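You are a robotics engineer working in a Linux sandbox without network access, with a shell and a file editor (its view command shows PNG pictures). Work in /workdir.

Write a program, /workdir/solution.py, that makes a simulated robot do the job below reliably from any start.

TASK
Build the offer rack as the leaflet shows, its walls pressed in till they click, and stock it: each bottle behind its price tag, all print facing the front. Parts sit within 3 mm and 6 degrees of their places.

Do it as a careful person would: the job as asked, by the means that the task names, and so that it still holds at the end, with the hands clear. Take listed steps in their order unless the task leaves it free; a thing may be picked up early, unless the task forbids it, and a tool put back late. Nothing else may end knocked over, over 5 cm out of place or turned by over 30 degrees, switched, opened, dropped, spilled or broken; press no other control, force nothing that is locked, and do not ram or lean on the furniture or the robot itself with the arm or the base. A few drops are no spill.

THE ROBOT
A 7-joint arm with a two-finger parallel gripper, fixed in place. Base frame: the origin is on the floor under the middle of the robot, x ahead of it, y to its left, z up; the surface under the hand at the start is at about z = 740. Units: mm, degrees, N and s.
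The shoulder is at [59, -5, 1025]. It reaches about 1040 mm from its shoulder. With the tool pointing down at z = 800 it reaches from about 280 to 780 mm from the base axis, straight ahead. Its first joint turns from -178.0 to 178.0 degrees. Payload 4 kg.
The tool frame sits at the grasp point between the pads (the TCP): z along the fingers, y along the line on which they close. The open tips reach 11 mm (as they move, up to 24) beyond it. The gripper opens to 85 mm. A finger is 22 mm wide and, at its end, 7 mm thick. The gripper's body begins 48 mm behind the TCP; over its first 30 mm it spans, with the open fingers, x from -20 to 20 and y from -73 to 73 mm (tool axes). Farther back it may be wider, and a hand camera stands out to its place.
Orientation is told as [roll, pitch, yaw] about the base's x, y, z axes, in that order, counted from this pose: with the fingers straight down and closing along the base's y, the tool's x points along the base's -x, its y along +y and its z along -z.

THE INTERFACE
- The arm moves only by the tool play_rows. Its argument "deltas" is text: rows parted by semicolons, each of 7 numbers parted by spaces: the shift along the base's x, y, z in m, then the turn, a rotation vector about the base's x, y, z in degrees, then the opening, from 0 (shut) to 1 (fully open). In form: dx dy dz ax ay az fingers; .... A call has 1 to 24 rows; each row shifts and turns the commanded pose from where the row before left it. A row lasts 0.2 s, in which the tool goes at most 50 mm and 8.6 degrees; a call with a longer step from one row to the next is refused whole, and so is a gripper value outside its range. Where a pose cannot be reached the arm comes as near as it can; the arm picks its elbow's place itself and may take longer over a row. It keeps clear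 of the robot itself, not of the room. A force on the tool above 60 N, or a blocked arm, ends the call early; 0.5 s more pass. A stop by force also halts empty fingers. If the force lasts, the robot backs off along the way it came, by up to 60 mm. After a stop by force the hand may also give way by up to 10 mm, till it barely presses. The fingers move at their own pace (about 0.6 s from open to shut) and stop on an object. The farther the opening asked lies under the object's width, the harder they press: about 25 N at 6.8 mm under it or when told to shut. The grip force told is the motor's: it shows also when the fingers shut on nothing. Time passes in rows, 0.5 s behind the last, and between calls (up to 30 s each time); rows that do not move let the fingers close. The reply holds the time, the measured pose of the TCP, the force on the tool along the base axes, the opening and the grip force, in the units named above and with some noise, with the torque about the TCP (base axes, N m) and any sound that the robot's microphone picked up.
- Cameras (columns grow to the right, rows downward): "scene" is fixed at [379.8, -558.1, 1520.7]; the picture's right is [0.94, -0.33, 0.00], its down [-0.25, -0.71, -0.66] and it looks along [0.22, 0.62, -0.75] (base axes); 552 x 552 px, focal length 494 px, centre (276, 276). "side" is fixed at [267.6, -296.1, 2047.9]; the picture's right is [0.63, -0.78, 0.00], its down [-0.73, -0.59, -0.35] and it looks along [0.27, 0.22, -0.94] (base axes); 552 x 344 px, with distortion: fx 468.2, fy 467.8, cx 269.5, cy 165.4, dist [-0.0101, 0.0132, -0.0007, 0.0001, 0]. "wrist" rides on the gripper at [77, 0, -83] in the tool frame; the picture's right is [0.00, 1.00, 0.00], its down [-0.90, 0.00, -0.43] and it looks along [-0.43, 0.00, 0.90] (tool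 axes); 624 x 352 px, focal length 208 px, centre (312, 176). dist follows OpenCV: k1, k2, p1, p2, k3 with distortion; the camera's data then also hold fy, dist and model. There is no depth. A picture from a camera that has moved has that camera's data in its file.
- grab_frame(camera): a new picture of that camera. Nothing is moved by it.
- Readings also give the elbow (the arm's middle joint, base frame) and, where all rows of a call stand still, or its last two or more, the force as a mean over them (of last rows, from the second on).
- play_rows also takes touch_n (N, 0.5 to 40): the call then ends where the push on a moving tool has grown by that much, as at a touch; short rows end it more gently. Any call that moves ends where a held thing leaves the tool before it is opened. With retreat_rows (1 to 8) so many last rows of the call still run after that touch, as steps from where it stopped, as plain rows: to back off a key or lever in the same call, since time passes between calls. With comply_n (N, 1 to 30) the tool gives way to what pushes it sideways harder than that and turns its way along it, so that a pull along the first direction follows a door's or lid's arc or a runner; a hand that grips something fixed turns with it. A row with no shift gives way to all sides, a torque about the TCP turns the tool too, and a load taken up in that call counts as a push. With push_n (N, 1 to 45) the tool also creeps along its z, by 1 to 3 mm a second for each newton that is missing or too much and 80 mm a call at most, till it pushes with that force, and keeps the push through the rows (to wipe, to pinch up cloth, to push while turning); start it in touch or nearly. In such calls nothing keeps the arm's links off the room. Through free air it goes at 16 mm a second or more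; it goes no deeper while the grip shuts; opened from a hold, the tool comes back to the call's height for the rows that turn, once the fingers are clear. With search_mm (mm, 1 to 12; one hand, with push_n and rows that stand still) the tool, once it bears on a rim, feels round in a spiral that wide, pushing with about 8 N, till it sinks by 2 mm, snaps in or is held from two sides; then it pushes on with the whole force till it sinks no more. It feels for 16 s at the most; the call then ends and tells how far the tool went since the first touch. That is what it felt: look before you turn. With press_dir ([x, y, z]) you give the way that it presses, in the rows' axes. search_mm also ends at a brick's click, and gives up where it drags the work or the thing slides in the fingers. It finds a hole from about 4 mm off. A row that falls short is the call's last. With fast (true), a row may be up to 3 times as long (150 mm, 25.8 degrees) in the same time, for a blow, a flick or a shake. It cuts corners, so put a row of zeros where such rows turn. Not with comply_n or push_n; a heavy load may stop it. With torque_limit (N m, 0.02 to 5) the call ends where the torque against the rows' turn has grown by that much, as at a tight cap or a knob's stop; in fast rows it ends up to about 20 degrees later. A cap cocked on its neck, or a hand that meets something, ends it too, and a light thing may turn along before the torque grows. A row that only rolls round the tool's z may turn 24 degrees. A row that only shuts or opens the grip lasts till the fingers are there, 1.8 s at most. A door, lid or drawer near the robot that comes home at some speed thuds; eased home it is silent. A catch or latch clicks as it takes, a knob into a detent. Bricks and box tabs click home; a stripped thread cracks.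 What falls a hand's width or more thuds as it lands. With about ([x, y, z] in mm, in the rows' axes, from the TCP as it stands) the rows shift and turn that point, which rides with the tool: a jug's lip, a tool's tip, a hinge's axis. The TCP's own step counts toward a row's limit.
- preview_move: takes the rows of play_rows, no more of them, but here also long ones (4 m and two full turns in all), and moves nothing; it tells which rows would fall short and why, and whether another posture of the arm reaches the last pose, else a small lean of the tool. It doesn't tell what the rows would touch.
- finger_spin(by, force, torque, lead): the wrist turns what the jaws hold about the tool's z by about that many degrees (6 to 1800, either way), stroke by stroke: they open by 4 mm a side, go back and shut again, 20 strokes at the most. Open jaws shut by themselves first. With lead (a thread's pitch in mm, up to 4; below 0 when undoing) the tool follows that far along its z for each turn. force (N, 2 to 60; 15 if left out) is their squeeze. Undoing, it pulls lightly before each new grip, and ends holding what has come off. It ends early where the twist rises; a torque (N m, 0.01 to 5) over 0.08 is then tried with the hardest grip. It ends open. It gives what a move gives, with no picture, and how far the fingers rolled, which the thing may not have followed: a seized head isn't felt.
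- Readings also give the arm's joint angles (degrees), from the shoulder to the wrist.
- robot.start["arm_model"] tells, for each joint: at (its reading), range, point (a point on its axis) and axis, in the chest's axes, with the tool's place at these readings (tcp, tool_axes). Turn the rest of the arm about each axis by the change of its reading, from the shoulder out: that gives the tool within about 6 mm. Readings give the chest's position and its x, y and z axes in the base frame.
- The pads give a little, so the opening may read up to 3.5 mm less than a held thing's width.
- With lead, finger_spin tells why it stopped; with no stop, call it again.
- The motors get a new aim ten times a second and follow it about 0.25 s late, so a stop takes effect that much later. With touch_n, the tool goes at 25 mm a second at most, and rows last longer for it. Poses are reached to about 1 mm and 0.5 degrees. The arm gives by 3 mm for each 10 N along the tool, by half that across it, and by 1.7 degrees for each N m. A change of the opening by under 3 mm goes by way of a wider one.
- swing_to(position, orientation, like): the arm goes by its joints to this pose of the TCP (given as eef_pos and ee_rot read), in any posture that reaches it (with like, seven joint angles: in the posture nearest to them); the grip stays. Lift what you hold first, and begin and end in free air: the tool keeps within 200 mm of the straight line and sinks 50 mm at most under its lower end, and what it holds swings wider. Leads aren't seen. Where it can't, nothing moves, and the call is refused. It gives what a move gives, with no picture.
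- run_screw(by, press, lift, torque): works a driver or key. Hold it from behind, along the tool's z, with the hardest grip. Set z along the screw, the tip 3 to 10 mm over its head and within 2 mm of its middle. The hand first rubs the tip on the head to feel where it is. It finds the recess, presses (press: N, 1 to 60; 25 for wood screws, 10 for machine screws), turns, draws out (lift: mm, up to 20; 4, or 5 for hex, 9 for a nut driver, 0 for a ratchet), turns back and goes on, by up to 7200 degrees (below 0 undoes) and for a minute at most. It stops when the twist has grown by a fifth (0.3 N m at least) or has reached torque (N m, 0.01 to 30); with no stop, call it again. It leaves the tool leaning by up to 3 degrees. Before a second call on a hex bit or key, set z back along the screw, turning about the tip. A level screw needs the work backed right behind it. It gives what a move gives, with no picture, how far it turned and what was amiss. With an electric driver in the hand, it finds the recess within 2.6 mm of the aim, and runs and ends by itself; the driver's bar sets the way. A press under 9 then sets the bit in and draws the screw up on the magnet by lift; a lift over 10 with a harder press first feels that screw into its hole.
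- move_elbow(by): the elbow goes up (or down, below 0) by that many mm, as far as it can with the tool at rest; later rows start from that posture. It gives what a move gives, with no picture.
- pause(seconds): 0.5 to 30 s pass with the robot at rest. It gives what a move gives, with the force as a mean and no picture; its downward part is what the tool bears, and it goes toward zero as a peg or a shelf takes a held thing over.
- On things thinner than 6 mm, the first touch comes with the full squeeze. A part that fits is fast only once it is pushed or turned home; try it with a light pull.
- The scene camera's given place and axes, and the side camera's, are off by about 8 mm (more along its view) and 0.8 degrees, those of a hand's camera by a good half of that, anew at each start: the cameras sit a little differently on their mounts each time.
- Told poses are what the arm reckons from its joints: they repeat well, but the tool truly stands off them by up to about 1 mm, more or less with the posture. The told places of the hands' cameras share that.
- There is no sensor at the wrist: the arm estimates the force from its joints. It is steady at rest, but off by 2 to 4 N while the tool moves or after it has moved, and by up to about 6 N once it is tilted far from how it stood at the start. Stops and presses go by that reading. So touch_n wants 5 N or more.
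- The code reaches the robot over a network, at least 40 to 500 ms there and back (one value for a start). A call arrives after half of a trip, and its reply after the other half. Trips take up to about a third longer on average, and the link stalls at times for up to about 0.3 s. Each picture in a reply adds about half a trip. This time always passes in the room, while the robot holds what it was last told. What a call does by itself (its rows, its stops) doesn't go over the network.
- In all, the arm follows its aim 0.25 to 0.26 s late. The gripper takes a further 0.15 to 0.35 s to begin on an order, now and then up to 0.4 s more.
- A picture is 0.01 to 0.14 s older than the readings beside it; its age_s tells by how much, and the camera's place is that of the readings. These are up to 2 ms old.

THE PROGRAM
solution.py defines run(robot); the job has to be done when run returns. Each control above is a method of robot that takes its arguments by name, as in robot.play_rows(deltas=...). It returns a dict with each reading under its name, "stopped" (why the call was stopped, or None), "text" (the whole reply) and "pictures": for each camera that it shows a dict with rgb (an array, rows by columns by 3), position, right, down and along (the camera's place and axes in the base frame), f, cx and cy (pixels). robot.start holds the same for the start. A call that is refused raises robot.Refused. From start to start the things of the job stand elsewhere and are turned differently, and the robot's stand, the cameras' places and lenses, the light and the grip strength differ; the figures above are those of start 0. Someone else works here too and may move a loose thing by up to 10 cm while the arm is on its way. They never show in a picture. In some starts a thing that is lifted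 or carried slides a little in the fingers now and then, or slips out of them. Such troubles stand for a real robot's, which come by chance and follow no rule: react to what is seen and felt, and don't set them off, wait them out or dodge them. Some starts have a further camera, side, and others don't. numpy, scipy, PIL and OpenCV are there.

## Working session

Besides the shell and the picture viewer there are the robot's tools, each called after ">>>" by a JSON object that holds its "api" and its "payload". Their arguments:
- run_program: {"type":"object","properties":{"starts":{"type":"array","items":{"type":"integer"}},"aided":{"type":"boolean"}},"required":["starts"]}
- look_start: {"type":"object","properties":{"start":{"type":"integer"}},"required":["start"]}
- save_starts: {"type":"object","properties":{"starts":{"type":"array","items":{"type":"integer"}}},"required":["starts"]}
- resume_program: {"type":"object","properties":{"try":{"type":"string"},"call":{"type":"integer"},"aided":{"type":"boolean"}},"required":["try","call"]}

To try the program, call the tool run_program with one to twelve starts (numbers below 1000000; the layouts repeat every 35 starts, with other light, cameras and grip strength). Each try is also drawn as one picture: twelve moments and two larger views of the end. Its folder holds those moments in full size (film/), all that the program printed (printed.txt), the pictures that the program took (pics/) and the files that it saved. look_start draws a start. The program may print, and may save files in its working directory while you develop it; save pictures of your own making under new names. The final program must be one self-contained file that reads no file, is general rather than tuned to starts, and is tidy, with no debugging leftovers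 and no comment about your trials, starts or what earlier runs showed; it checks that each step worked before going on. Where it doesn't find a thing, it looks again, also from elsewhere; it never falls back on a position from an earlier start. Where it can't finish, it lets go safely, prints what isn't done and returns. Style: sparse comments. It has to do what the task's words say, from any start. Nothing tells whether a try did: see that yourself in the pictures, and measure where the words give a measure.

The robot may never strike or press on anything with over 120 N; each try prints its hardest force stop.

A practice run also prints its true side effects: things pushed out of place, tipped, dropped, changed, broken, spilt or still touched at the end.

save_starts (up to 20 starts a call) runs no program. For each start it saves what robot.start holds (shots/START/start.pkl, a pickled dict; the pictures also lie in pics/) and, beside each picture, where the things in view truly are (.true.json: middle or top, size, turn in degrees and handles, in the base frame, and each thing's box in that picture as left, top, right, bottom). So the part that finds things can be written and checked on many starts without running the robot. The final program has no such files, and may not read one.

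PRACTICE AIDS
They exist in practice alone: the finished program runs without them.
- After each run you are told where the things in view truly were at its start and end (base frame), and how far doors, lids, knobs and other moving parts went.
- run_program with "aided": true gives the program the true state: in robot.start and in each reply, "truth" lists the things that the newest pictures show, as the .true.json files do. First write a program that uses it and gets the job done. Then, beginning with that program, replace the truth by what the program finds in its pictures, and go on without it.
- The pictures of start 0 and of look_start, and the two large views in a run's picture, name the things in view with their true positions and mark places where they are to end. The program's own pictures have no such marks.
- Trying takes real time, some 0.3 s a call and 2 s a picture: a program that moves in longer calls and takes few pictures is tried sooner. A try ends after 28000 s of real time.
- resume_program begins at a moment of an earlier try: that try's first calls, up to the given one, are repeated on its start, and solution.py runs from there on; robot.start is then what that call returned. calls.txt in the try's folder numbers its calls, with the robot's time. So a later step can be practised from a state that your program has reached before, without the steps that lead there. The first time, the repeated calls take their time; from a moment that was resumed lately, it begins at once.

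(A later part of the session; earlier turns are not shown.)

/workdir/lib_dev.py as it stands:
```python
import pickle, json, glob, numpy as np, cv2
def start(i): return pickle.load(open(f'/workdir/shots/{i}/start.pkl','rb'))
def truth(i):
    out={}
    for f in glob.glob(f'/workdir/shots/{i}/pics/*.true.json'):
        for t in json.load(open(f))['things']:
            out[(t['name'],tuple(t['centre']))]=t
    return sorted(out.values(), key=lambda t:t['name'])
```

View /tmp/m0.png

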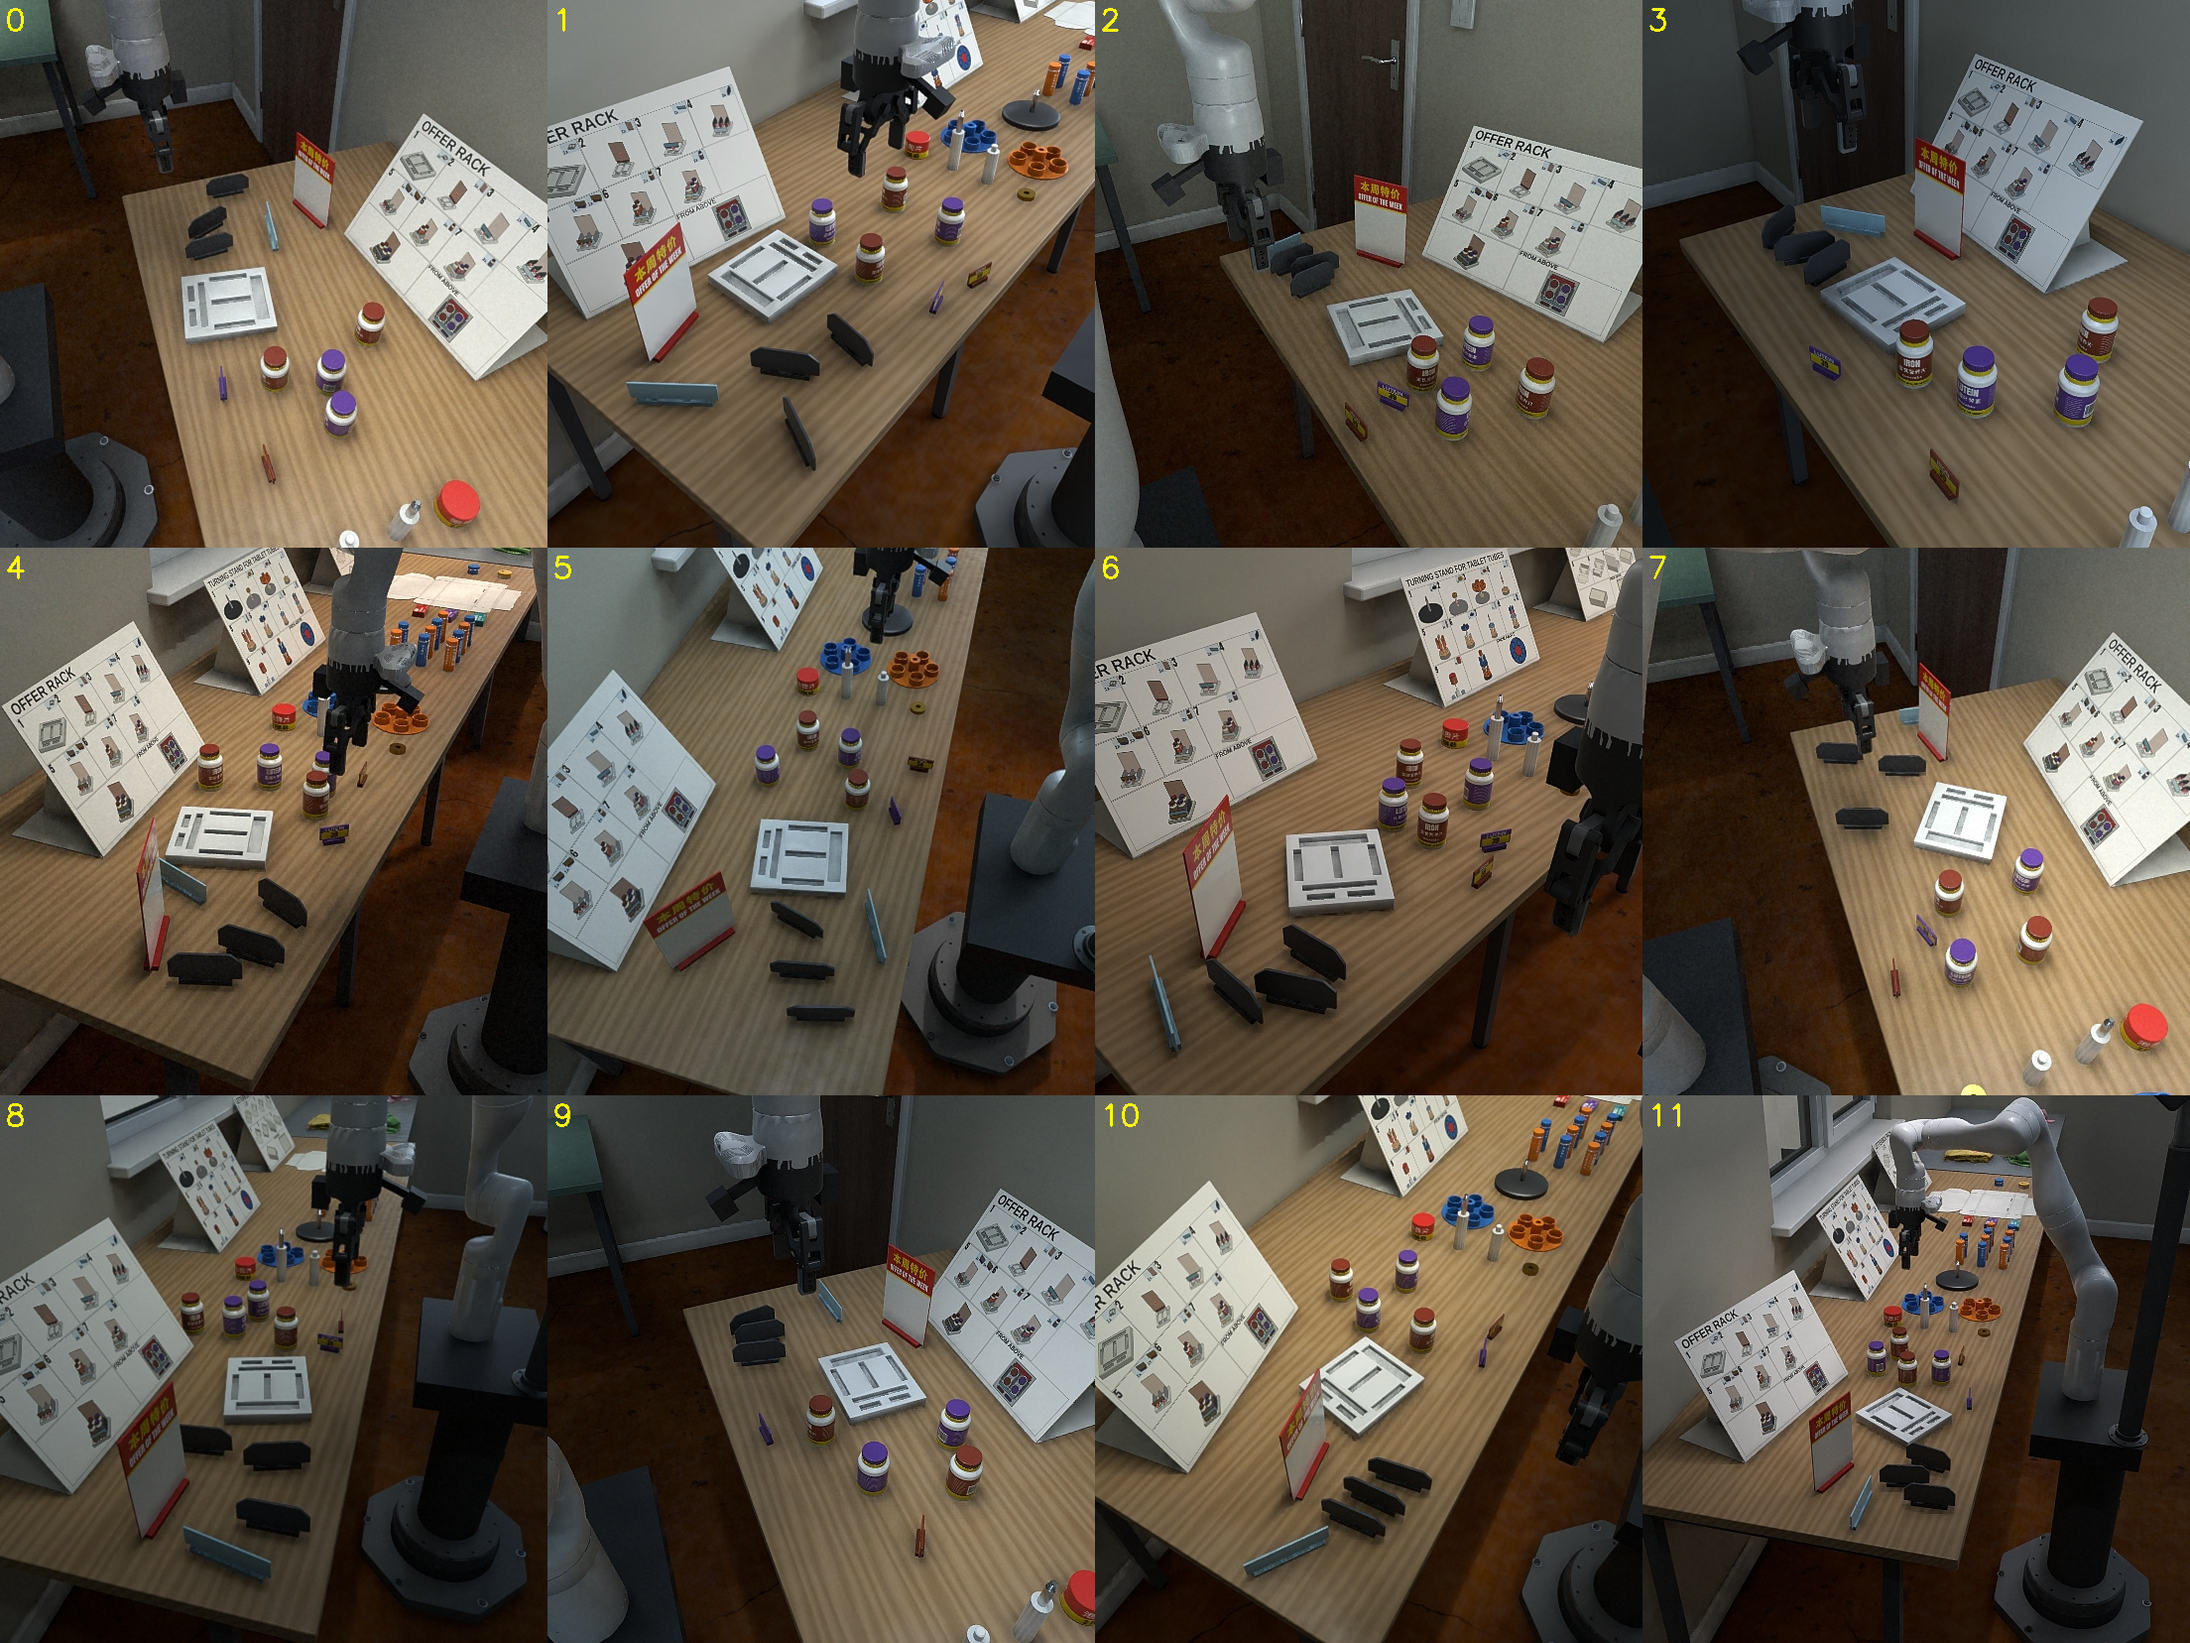

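```bash
cd /workdir; cat > solution.py <<'E'
import numpy as np, pickle
from scipy.spatial.transform import Rotation as Rot
R0=np.diag([-1.,1,-1])
def toR(rpy): return Rot.from_euler('xyz',rpy,degrees=True).as_matrix()@R0
def toRPY(R): return Rot.from_matrix(R@R0.T).as_euler('xyz',degrees=True)
def run(robot):
    st={'r':robot.start}
    print(robot.start.get('truth'))
    def go(p,rpy):
        r=st['r']
        p0=np.array(r['eef_pos']);Ra=toR(r['ee_rot']);Rb=toR(rpy)
        d=np.array(p)-p0; rv=Rot.from_matrix(Rb@Ra.T).as_rotvec(degrees=True)
        n=int(max(np.linalg.norm(d)/40,np.linalg.norm(rv)/8))+1
        row=' '.join('%.5f'%v for v in list(d/n/1000)+list(rv/n)+[1])
        while n>0:
            k=min(n,24);n-=k
            r=robot.play_rows(deltas=';'.join([row]*k))
        st['r']=r
        print(r['text'], list(r['pictures']))
    pics=[]
    def snap():
        r=robot.grab_frame(camera='wrist'); print(r['text']); pics.append(r)
    go([600,0,1080],[0,0,0]);snap()
    go([800,-20,1000],[0,-35,0]);snap()
    go([850,80,985],[0,-35,0]);snap()
    go([850,-100,985],[0,-35,0]);snap()
    go([810,-100,900],[0,-35,0]);snap()
    go([810,40,900],[0,-35,0]);snap()
    go([600,0,1000],[0,0,0])
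    go([500,32,850],[0,0,0]);snap()
    go([560,32,850],[0,25,0]);snap()
    pickle.dump(pics,open('pics.pkl','wb'))
E
python3 -c "
from lib_dev import *
for k in (12,24):
  pass
a=cv2.imread('/tmp/m12.png');b=cv2.imread('/tmp/m24.png')
cv2.imwrite('/tmp/mm.png',cv2.resize(np.vstack([a,b]),None,fx=.6,fy=.6,interpolation=cv2.INTER_AREA))"
```

```text
(no output)
```

>>> {"api": "run_program", "payload": {"starts": [0], "aided": true}}

```text
start 0: the program ran to its end; ended at 25 s after 17 calls; force stops 0; side effects: none; picture: runs/004_start0/film.png
truly, at the start (base frame, mm): rack plinth middle [504.0, 32.0, 751.0], turned -100.0 degrees; brown price tag middle [475.0, -294.0, 758.0], turned -92.0 degrees; small iron bottle middle [536.0, -152.0, 782.0], turned -85.0 degrees; small iron bottle middle [732.0, -123.0, 782.0], turned -99.0 degrees; purple price tag middle [445.0, -139.0, 758.0], turned -102.0 degrees; small lutein bottle middle [607.0, -264.0, 782.0], turned -117.0 degrees; small lutein bottle middle [623.0, -190.0, 782.0], turned 179.0 degrees; grey divider middle [508.0, 182.0, 768.0], turned -88.0 degrees; grey divider middle [523.0, 255.0, 768.0], turned -67.0 degrees; grey divider middle [601.0, 365.0, 768.0], turned -91.0 degrees; blue front fence middle [654.0, 200.0, 762.0], turned -99.0 degrees; red header board middle [762.0, 233.0, 834.0], turned -75.0 degrees
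truly, at the end (base frame, mm): rack plinth middle [504.0, 32.0, 751.0], turned -100.0 degrees; brown price tag middle [475.0, -294.0, 758.0], turned -92.0 degrees; small iron bottle middle [536.0, -152.0, 782.0], turned -85.0 degrees; small iron bottle middle [732.0, -123.0, 782.0], turned -99.0 degrees; purple price tag middle [445.0, -139.0, 758.0], turned -102.0 degrees; small lutein bottle middle [607.0, -264.0, 782.0], turned -117.0 degrees; small lutein bottle middle [623.0, -190.0, 782.0], turned 179.0 degrees; grey divider middle [508.0, 182.0, 768.0], turned -88.0 degrees; grey divider middle [523.0, 255.0, 768.0], turned -67.0 degrees; grey divider middle [601.0, 365.0, 768.0], turned -91.0 degrees; blue front fence middle [654.0, 200.0, 762.0], turned -99.0 degrees; red header board middle [762.0, 233.0, 834.0], turned -75.0 degrees; leaflet middle [935.0, -50.0, 873.0], turned -81.0 degrees
.0]] []
taken
t: 10.8
eef_pos: [850.2, -99.0, 985.0]
ee_rot: [-0.1, -35.3, 0.2]
force: [0.2, -0.4, 0.2]
wrist_torque: [-0.09, 0.06, -0.17]
finger_gap: 85.3
grasp_force: 0.0
joint angles: [-24.3, 53.4, -40.2, 53.7, 37.3, 46.9, 170.3]
elbow: [363.2, -144.9, 1279.1]
joints allow a turn about the tool's z of: [360.0, -10.0]
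chest position: [-0.0, 0.1, 1024.7]
chest axes: [[1.0, 0.0, 0.0], [0.0, 1.0, 0.0], [0.0, 0.0, 1.0]] []
taken
t: 13.3
eef_pos: [809.1, -100.1, 900.5]
ee_rot: [0.6, -34.9, -0.3]
force: [-0.2, 0.4, 0.1]
wrist_torque: [-0.06, 0.06, -0.26]
finger_gap: 85.3
grasp_force: 0.1
joint angles: [-27.5, 52.5, -35.6, 71.8, 41.0, 30.9, 162.5]
elbow: [350.9, -159.0, 1283.8]
joints allow a turn about the tool's z of: [360.0, -20.0]
chest position: [-0.0, 0.1, 1024.7]
chest axes: [[1.0, 0.0, 0.0], [0.0, 1.0, 0.0], [0.0, 0.0, 1.0]] []
taken
t: 16.5
eef_pos: [810.3, 38.3, 898.7]
ee_rot: [-0.4, -35.0, 0.3]
force: [-0.8, -0.1, 0.4]
wrist_torque: [-0.11, -0.07, -0.11]
finger_gap: 85.3
grasp_force: 0.0
joint angles: [-9.4, 49.5, -26.0, 73.9, 45.0, 30.0, 144.3]
elbow: [372.9, -58.0, 1299.9]
joints allow a turn about the tool's z of: [360.0, -40.0]
chest position: [-0.0, 0.1, 1024.7]
chest axes: [[1.0, 0.0, 0.0], [0.0, 1.0, 0.0], [0.0, 0.0, 1.0]] []
taken
t: 19.4
eef_pos: [600.3, -0.4, 1001.4]
ee_rot: [-0.1, -0.6, -0.2]
force: [-0.7, -0.3, 1.2]
wrist_torque: [-0.02, -0.06, 0.13]
finger_gap: 85.3
grasp_force: 0.2
joint angles: [-20.3, 38.7, -40.3, 68.0, 24.4, 80.8, 162.7]
elbow: [301.1, -96.9, 1356.0]
joints allow a turn about the tool's z of: [360.0, -30.0]
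chest position: [-0.0, 0.1, 1024.7]
chest axes: [[1.0, 0.0, 0.0], [0.0, 1.0, 0.0], [0.0, 0.0, 1.0]] []
t: 22.1
eef_pos: [500.6, 33.5, 849.7]
ee_rot: [0.1, 0.6, 0.1]
force: [0.3, 0.9, -0.9]
wrist_torque: [-0.28, 0.01, 0.02]
finger_gap: 85.3
grasp_force: 0.1
joint angles: [-20.6, 38.2, -37.9, 102.0, 29.2, 50.7, 149.6]
elbow: [298.1, -97.0, 1358.1]
joints allow a turn about the tool's z of: [360.0, -60.0]
chest position: [-0.0, 0.1, 1024.7]
chest axes: [[1.0, 0.0, 0.0], [0.0, 1.0, 0.0], [0.0, 0.0, 1.0]] []
taken
t: 24.6
eef_pos: [559.7, 31.9, 850.5]
ee_rot: [-0.1, 24.8, -0.1]
force: [0.2, 1.3, 0.1]
wrist_torque: [-0.3, 0.04, 0.33]
finger_gap: 85.3
grasp_force: 0.1
joint angles: [-11.1, 60.1, -35.1, 58.9, 23.7, 93.0, 160.8]
elbow: [415.0, -76.9, 1237.8]
joints allow a turn about the tool's z of: [360.0, -20.0]
chest position: [-0.0, 0.1, 1024.7]
chest axes: [[1.0, 0.0, 0.0], [0.0, 1.0, 0.0], [0.0, 0.0, 1.0]] []
taken
```

View /tmp/mm.png

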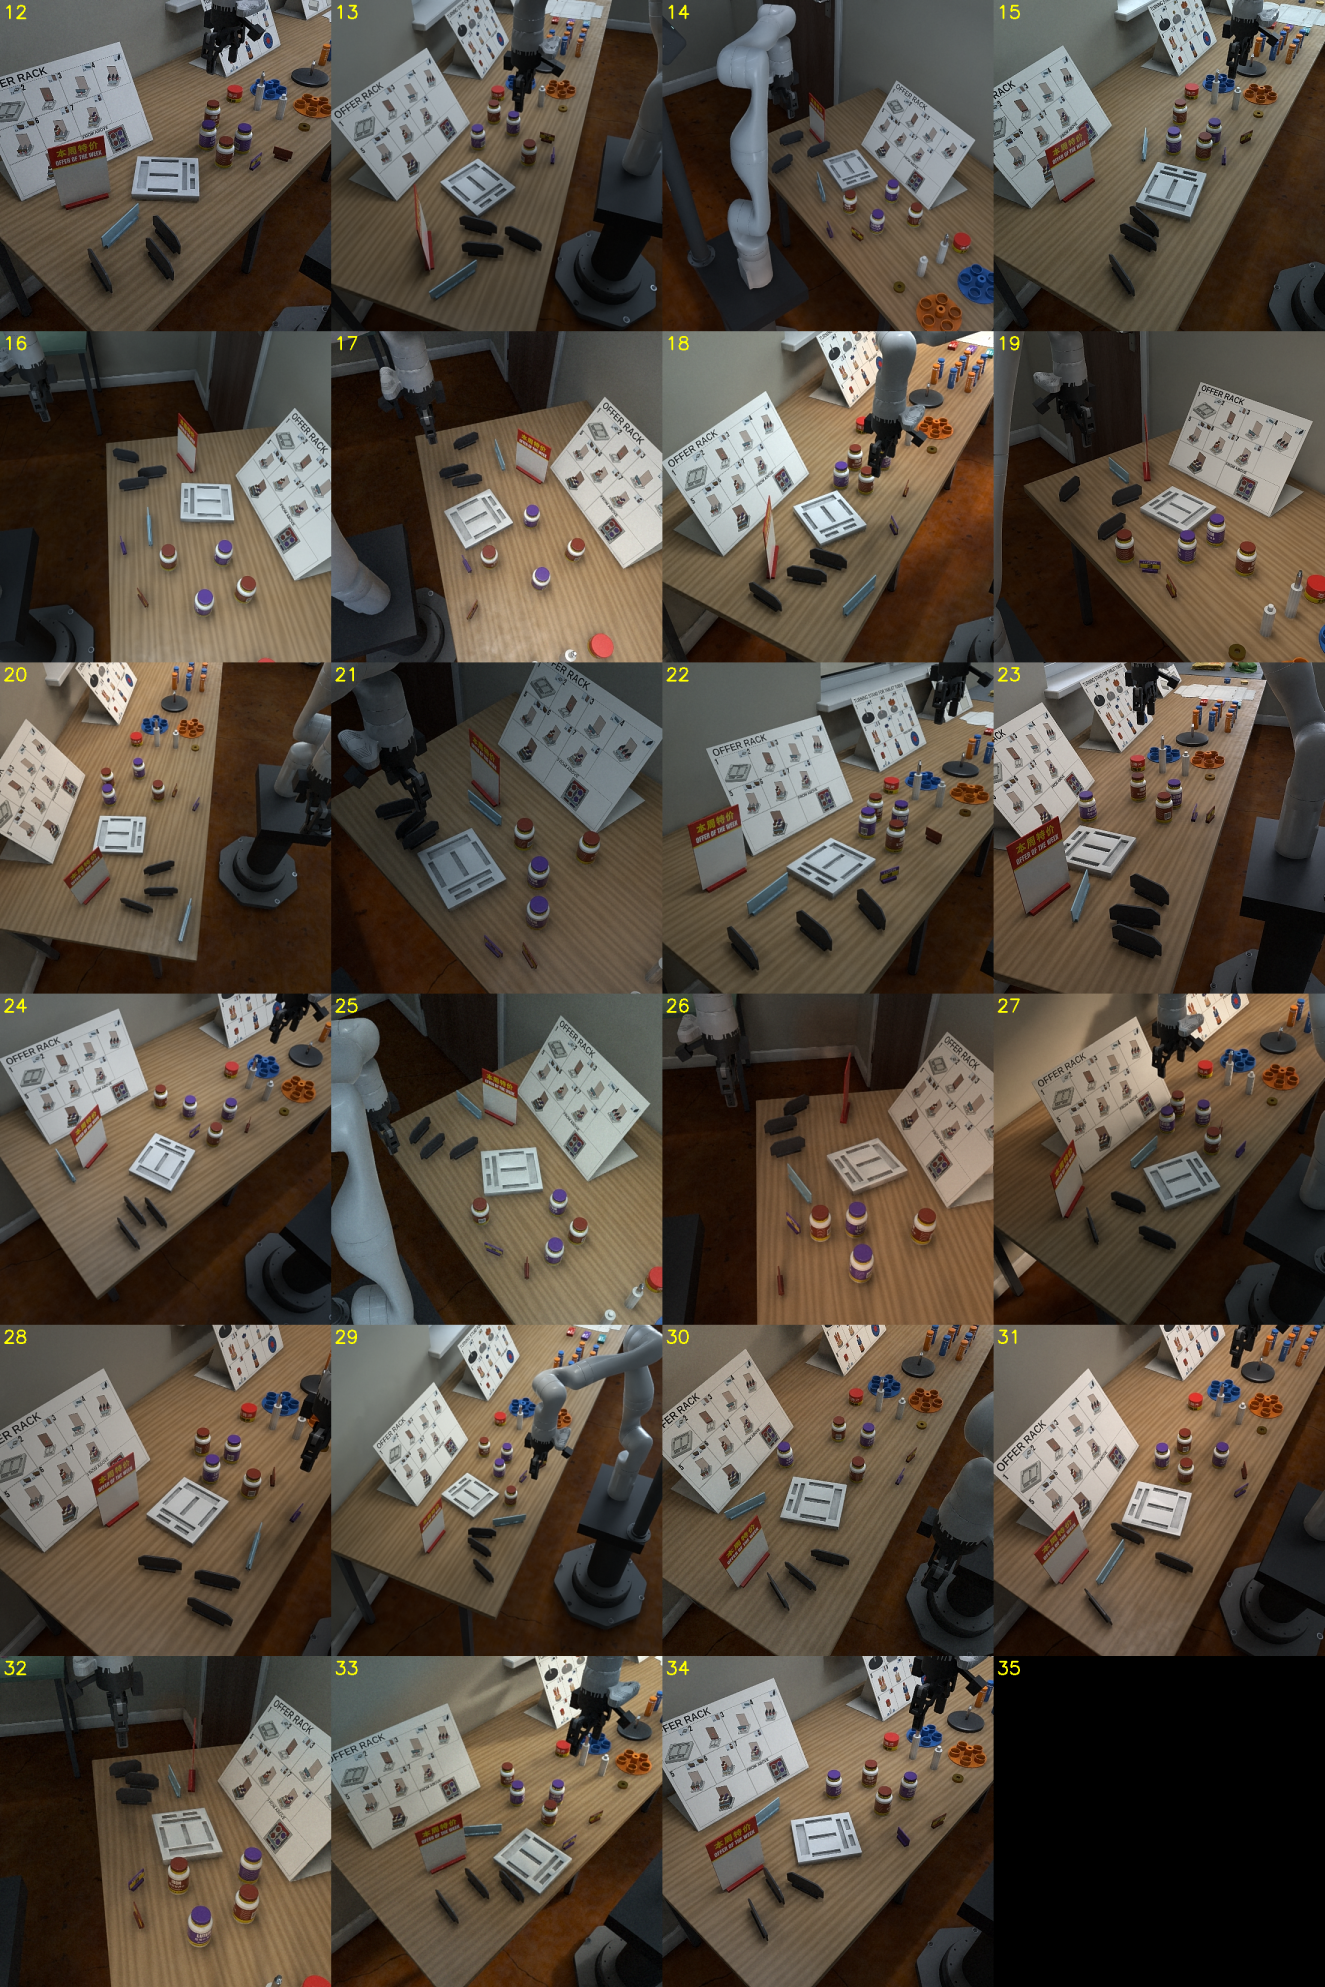

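```bash
cd /workdir; ls -R runs/004_start0 | head -70; cat runs/004_start0/calls.txt | cut -c1-200; python3 -c "
from lib_dev import *
P=pickle.load(open('runs/004_start0/pics.pkl','rb'))
print(P[0].keys())
ims=[cv2.resize(p['pictures']['wrist']['rgb'][::-1,::-1],None,fx=1.6,fy=1.6,interpolation=cv2.INTER_CUBIC) for p in P]
cv2.imwrite('/tmp/a.png',np.vstack([np.hstack(ims[i:i+2]) for i in (0,2,4,6)])[...,::-1])
"
```

```text
runs/004_start0:
calls.txt
film
film.png
pics
pics.pkl
printed.txt
solution.py

runs/004_start0/film:
00_0s.png
01_0s.png
02_5s.png
03_5s.png
04_11s.png
05_11s.png
06_17s.png
07_17s.png
08_22s.png
09_22s.png
10_25s.png
11_25s.png

runs/004_start0/pics:
000_scene.json
000_scene.png
000_side.json
000_side.png
000_wrist.json
000_wrist.png
002_wrist.json
002_wrist.png
005_wrist.json
005_wrist.png
007_wrist.json
007_wrist.png
010_wrist.json
010_wrist.png
012_wrist.json
012_wrist.png
015_wrist.json
015_wrist.png
019_wrist.json
019_wrist.png
021_wrist.json
021_wrist.png
1 2.2 s play_rows
2 2.7 s grab_frame
3 5.1 s play_rows
4 5.6 s grab_frame
5 7.4 s play_rows
6 7.9 s grab_frame
7 10.8 s play_rows
8 11.3 s grab_frame
9 13.3 s play_rows
10 13.8 s grab_frame
11 16.5 s play_rows
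12 17.0 s grab_frame
13 19.4 s play_rows
14 22.1 s play_rows
15 22.6 s grab_frame
16 24.6 s play_rows
17 25.0 s grab_frame
dict_keys(['stopped', 'text', 'taken', 'truth', 'pictures'])
```

View /tmp/a.png

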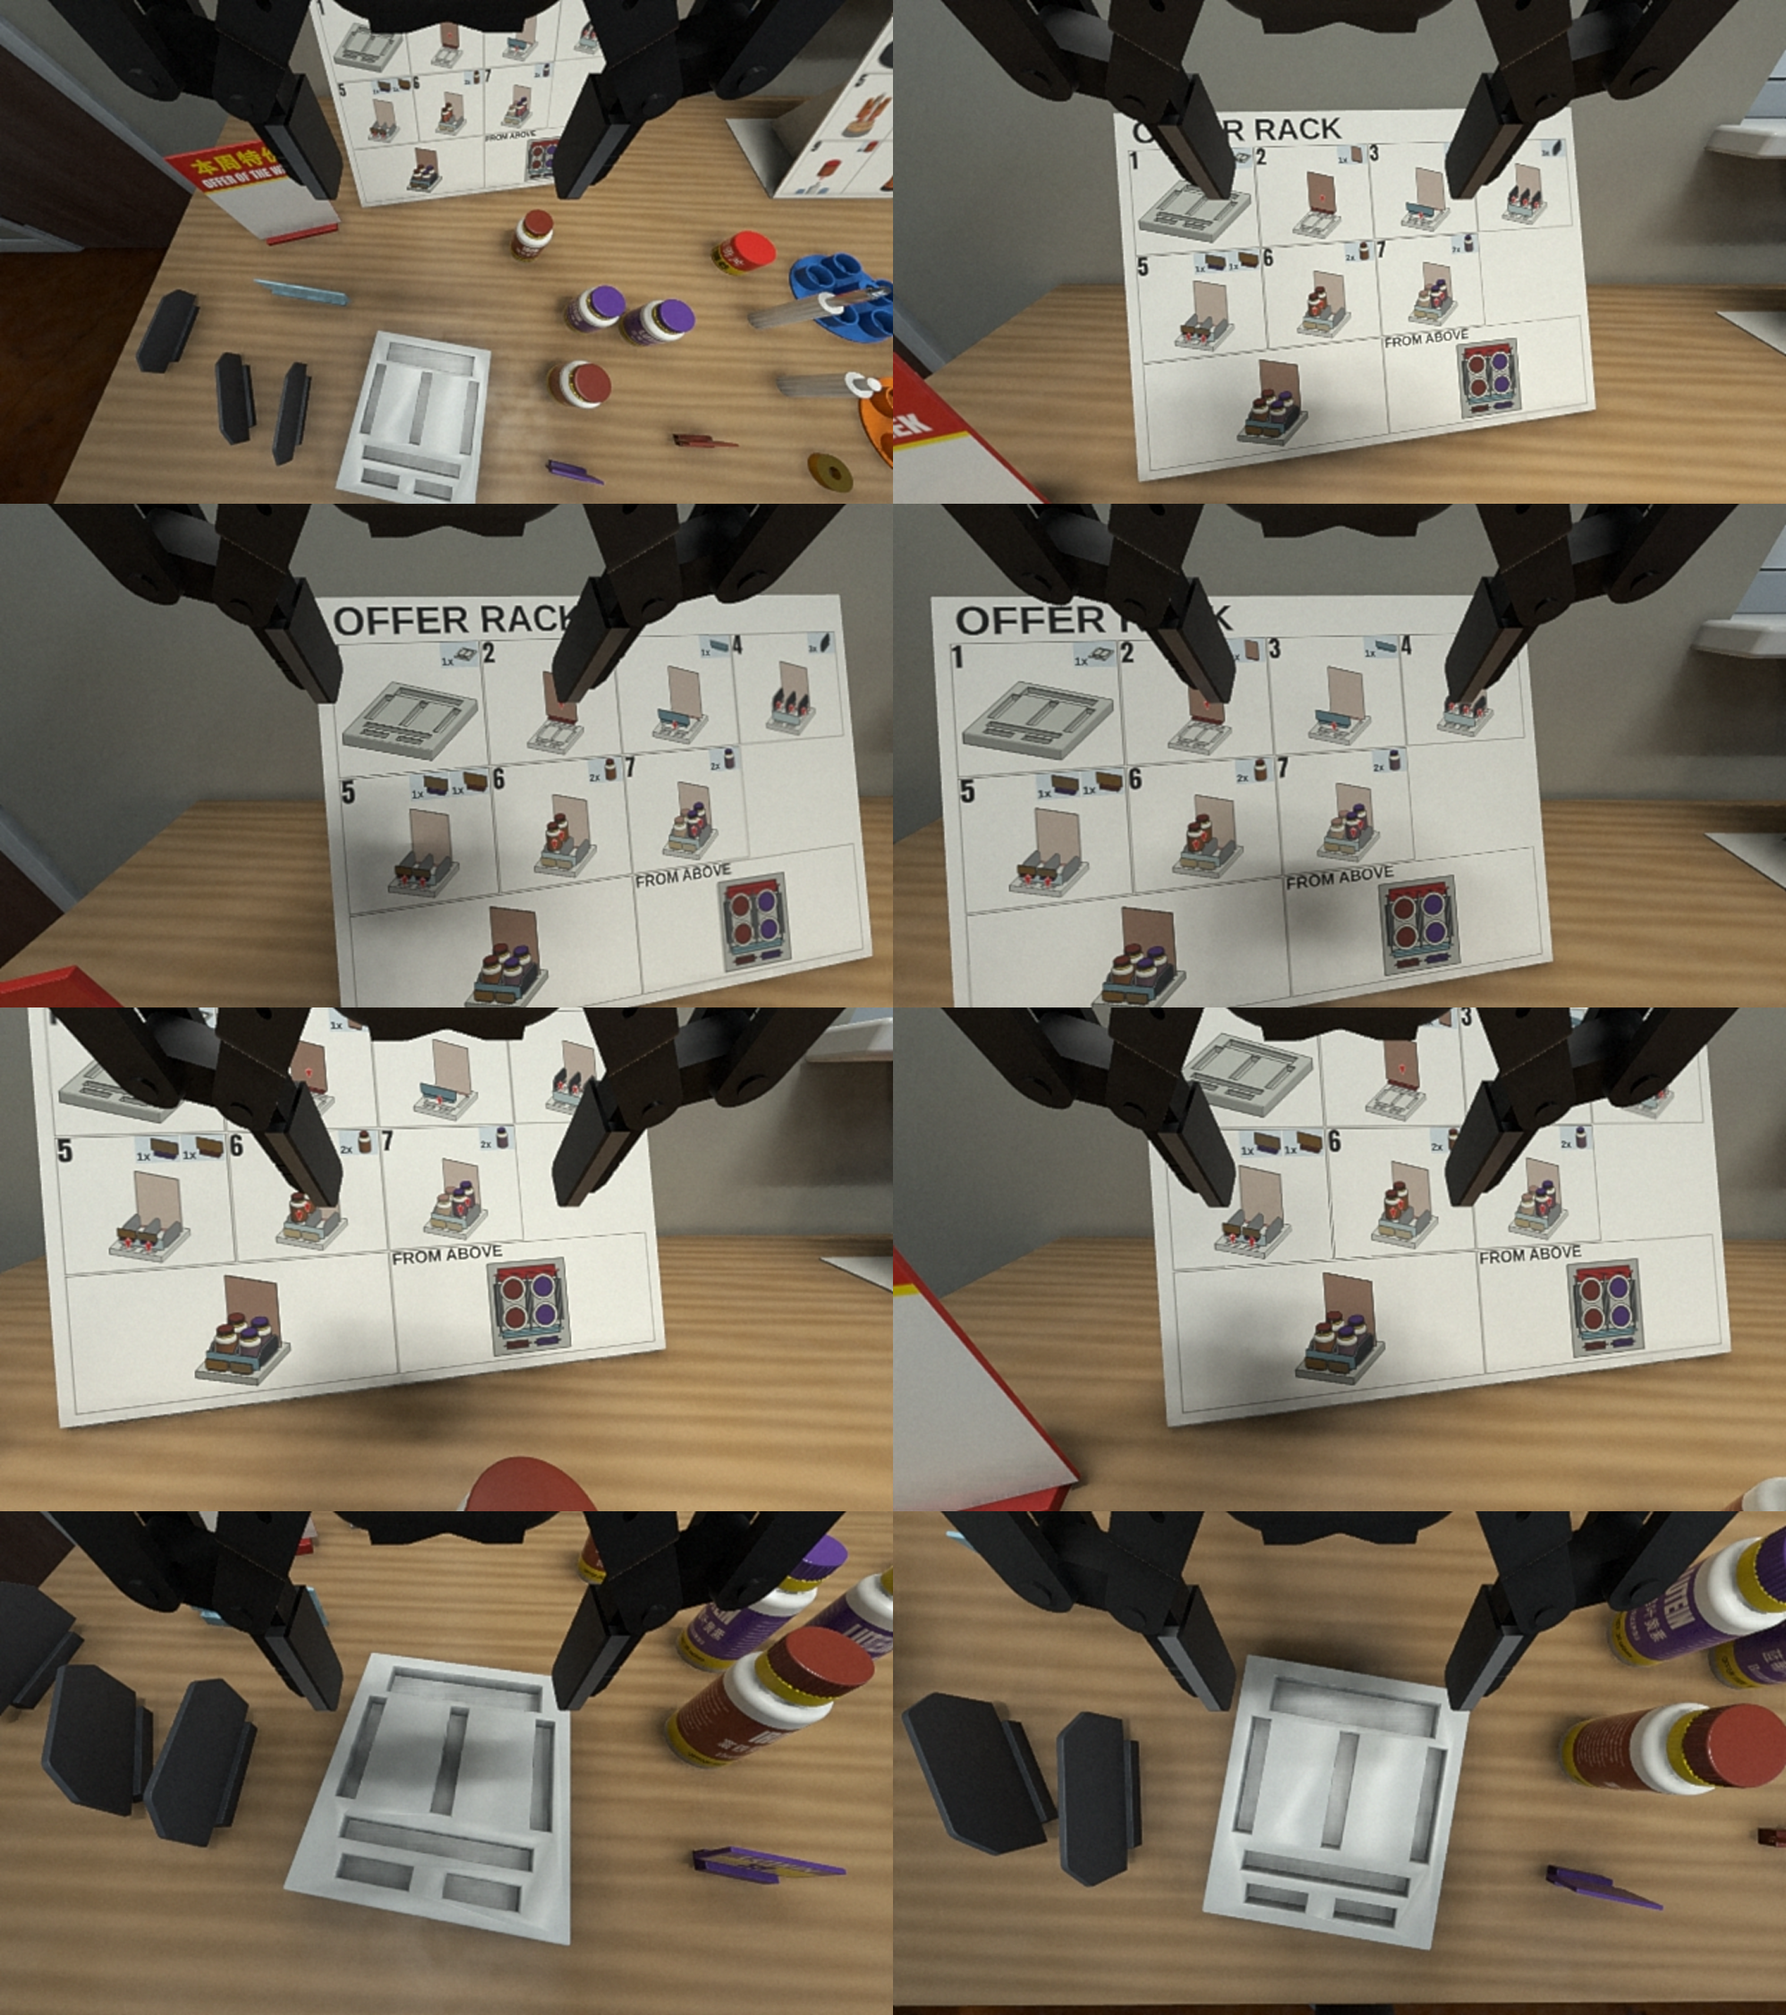

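View /workdir/runs/004_start0/film.png

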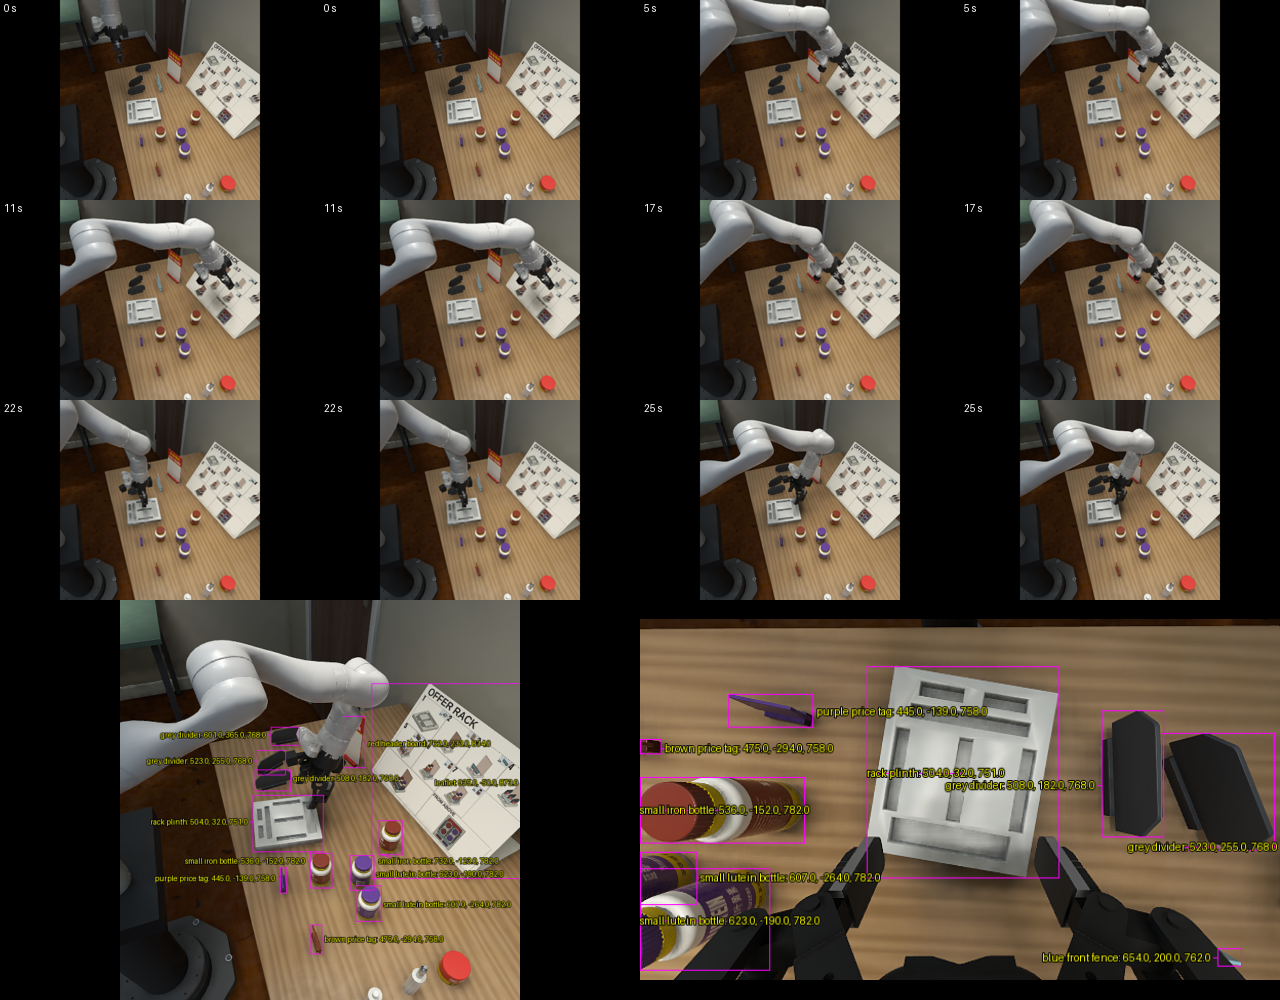

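```bash
cd /workdir; cat > solution.py <<'E'
import numpy as np, pickle
from scipy.spatial.transform import Rotation as Rot
R0=np.diag([-1.,1,-1])
def toR(rpy): return Rot.from_euler('xyz',rpy,degrees=True).as_matrix()@R0
def toRPY(R): return Rot.from_matrix(R@R0.T).as_euler('xyz',degrees=True)
CAM=np.array([77.,0,-83])
def run(robot):
    pics=[]
    def view(tag,target,az,el,dist,off=10):
        a,e=np.radians([az,el])
        v=np.array([np.cos(a)*np.cos(e),np.sin(a)*np.cos(e),np.sin(e)])
        c=np.array(target)+dist*v
        tilt=90-el-25.5+off
        R=Rot.from_euler('z',az+180,degrees=True).as_matrix()@Rot.from_euler('y',-tilt,degrees=True).as_matrix()@R0
        p=c-R@CAM
        try:
            cur=st['r']
            up=list(cur['eef_pos']); 
            if up[2]<1000:
                n=int((1000-up[2])/45)+1
                robot.play_rows(deltas=';'.join(['0 0 %.4f 0 0 0 1'%((1000-up[2])/n/1000)]*n))
            r=robot.swing_to(position=[p[0],p[1],1000.],orientation=list(toRPY(R)))
            n=int(abs(1000-p[2])/45)+1
            r=robot.play_rows(deltas=';'.join(['0 0 %.4f 0 0 0 1'%((p[2]-1000)/n/1000)]*n+['0 0 0 0 0 0 1']*2))
        except robot.Refused as ex:
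            print(tag,az,'refused',ex); return
        st['r']=r
        g=robot.grab_frame(camera='wrist')
        pics.append((tag,r,g)); print(tag,az,p.round(),r['eef_pos'],r['stopped'],r['joint angles'])
    st={'r':robot.start}
    for az in (180,90,0,-90): view('plinth',[504,32,762],az,85,175,14)
    for az in (170,80,-10,-100): view('plinth',[504,32,762],az,55,190,14)
    view('div',[601,365,768],90,30,140,20)
    view('div',[601,365,768],180,40,150,20)
    view('div',[601,365,768],180,89,130,20)
    view('div',[508,182,768],-88,35,140,20)
    view('fence',[654,200,762],-150,40,150,20)
    view('fence',[654,200,762],-99,50,150,20)
    view('fence',[654,200,762],171,55,140,20)
    view('tag',[475,-294,758],178,30,120,22)
    view('tag',[475,-294,758],88,35,130,22)
    view('tag',[445,-139,758],168,30,120,22)
    view('tag',[445,-139,758],120,35,130,22)
    view('hdr',[762,233,834],-165,30,230,14)
    view('hdr',[762,233,800],-75,30,230,14)
    view('hdr',[762,233,780],105,30,200,14)
    view('bot',[536,-152,782],180,25,150,20)
    pickle.dump(pics,open('pics.pkl','wb'))
E
```

```text
(no output)
```

>>> {"api": "run_program", "payload": {"starts": [0], "aided": true}}

```text
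start 0: the program ran to its end; ended at 193 s after 81 calls; force stops 0; side effects: none; picture: runs/005_start0/film.png
truly, at the start (base frame, mm): rack plinth middle [504.0, 32.0, 751.0], turned -100.0 degrees; brown price tag middle [475.0, -294.0, 758.0], turned -92.0 degrees; small iron bottle middle [536.0, -152.0, 782.0], turned -85.0 degrees; small iron bottle middle [732.0, -123.0, 782.0], turned -99.0 degrees; purple price tag middle [445.0, -139.0, 758.0], turned -102.0 degrees; small lutein bottle middle [607.0, -264.0, 782.0], turned -117.0 degrees; small lutein bottle middle [623.0, -190.0, 782.0], turned 179.0 degrees; grey divider middle [508.0, 182.0, 768.0], turned -88.0 degrees; grey divider middle [523.0, 255.0, 768.0], turned -67.0 degrees; grey divider middle [601.0, 365.0, 768.0], turned -91.0 degrees; blue front fence middle [654.0, 200.0, 762.0], turned -99.0 degrees; red header board middle [762.0, 233.0, 834.0], turned -75.0 degrees
truly, at the end (base frame, mm): rack plinth middle [504.0, 32.0, 751.0], turned -100.0 degrees; brown price tag middle [475.0, -294.0, 758.0], turned -92.0 degrees; small iron bottle middle [536.0, -152.0, 782.0], turned -85.0 degrees; small iron bottle middle [732.0, -123.0, 782.0], turned -99.0 degrees; purple price tag middle [445.0, -139.0, 758.0], turned -102.0 degrees; small lutein bottle middle [607.0, -264.0, 782.0], turned -117.0 degrees; small lutein bottle middle [623.0, -190.0, 782.0], turned 179.0 degrees; grey divider middle [508.0, 182.0, 768.0], turned -88.0 degrees; grey divider middle [523.0, 255.0, 768.0], turned -67.0 degrees; grey divider middle [601.0, 365.0, 768.0], turned -91.0 degrees; blue front fence middle [654.0, 200.0, 762.0], turned -99.0 degrees; red header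 board middle [762.0, 233.0, 834.0], turned -75.0 degrees; short post middle [534.0, -440.0, 784.0], turned -90.0 degrees; long post middle [619.0, -440.0, 809.0], turned -90.0 degrees; brass bearing middle [444.0, -440.0, 745.0], turned 90.0 degrees; round offer sign middle [714.0, -440.0, 762.0], turned -90.0 degrees
plinth 180 [556.  32. 845.] [555.3, 32.4, 845.2] None [-23.5, 52.9, -51.5, 83.7, 39.5, 70.1, 145.7]
plinth 90 [504. -20. 845.] [503.6, -20.1, 845.0] None [-15.7, 33.8, -12.3, 102.7, 0.2, 44.9, 95.5]
plinth 0 [452.  32. 845.] [451.5, 32.2, 845.2] None [20.6, 25.1, 20.5, 120.2, -16.3, 30.7, 11.3]
plinth -90 [504.  84. 845.] [503.5, 83.5, 845.0] None [42.4, 39.4, 43.0, 101.6, -25.1, 51.1, -80.1]
plinth 170 [499.  33. 872.] [498.8, 33.2, 872.0] None [135.6, -60.2, 88.4, 127.5, 89.1, 74.8, 83.6]
plinth 80 [505.  37. 872.] [504.7, 37.4, 872.1] None [44.0, 42.0, 41.6, 94.6, -5.0, 59.6, 74.2]
plinth -10 [509.  31. 872.] [509.4, 31.1, 872.1] None [3.1, 45.8, 4.2, 75.3, -6.9, 82.4, -7.2]
plinth -100 [503.  27. 872.] [502.9, 26.6, 872.1] None [4.5, 32.4, 25.2, 106.5, -45.3, 57.0, -52.4]
div 90 refused it found no way there; nothing moved
div 180 [599. 365. 859.] [598.5, 365.0, 859.2] None [46.0, 44.2, -3.8, 97.7, 83.6, 34.3, 60.2]
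div 180 refused it found no way there; nothing moved
div -88 [508. 180. 853.] [507.8, 180.1, 852.5] None [-3.6, 44.8, 5.2, 104.2, -62.3, 63.2, -34.0]
fence -150 [652. 199. 853.] [652.1, 198.5, 853.3] None [35.0, 42.6, 33.0, 113.5, -121.1, 35.1, -55.2]
fence -99 [656. 214. 852.] [655.7, 213.8, 851.9] None [4.7, 49.4, 1.5, 78.2, -45.2, 53.3, -74.6]
fence 171 [681. 196. 842.] [680.9, 195.3, 842.9] None [25.2, 43.7, 0.7, 89.9, 37.4, 26.0, 115.3]
tag 178 [ 483. -294.  836.] [482.8, -293.8, 836.1] None [-61.9, 45.5, -2.5, 129.1, 60.8, -52.1, 175.4]
tag 88 [ 475. -300.  841.] [474.6, -300.6, 840.8] None [20.5, 52.6, 43.6, 111.7, 45.0, 25.7, 54.6]
tag 168 refused it found no way there; nothing moved
tag 120 [ 448. -145.  841.] [447.6, -144.4, 841.1] None [12.1, 40.1, -2.1, 139.2, 105.4, 52.8, 1.4]
hdr -165 [679. 211. 952.] [679.2, 210.9, 951.7] None [-2.4, 35.0, -34.0, 106.7, 111.7, 22.4, 73.8]
hdr -75 refused it found no way there; nothing moved
hdr 105 refused it found no way there; nothing moved
bot 180 [ 511. -152.  870.] [510.3, -151.6, 869.1] None [-83.6, 74.2, -71.9, 144.4, 163.8, 52.8, 82.4]
```

```bash
cd /workdir; cat >> lib_dev.py <<'E'
def sheet(ims,path,cols=2,scale=1.0,labels=None,gamma=1.0):
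    out=[]
    for k,im in enumerate(ims):
        im=np.ascontiguousarray(im)
        if gamma!=1: im=(255*(im/255.)**gamma).astype(np.uint8)
        if scale!=1: im=cv2.resize(im,None,fx=scale,fy=scale,interpolation=cv2.INTER_CUBIC if scale>1 else cv2.INTER_AREA)
        im=im.copy()
        cv2.putText(im,str(labels[k] if labels else k),(4,20),0,.7,(0,255,0),2); out.append(im)
    h=max(o.shape[0] for o in out);w=max(o.shape[1] for o in out)
    out=[np.pad(o,((0,h-o.shape[0]),(0,w-o.shape[1]),(0,0))) for o in out]
    while len(out)%cols: out.append(out[0]*0)
    cv2.imwrite(path,np.vstack([np.hstack(out[i:i+cols]) for i in range(0,len(out),cols)])[...,::-1])
E
python3 -c "
from lib_dev import *
P=pickle.load(open('runs/005_start0/pics.pkl','rb'))
sheet([g['pictures']['wrist']['rgb'][::-1,::-1][100:,140:484] for t,r,g in P[8:]],'/tmp/a.png',3,1.9,[f'{i+8} {p[0]}' for i,p in enumerate(P[8:])],gamma=.75)
sheet([g['pictures']['wrist']['rgb'][::-1,::-1][100:,140:484] for t,r,g in P[:8]],'/tmp/b.png',3,1.9)
"
```

```text
(no output)
```

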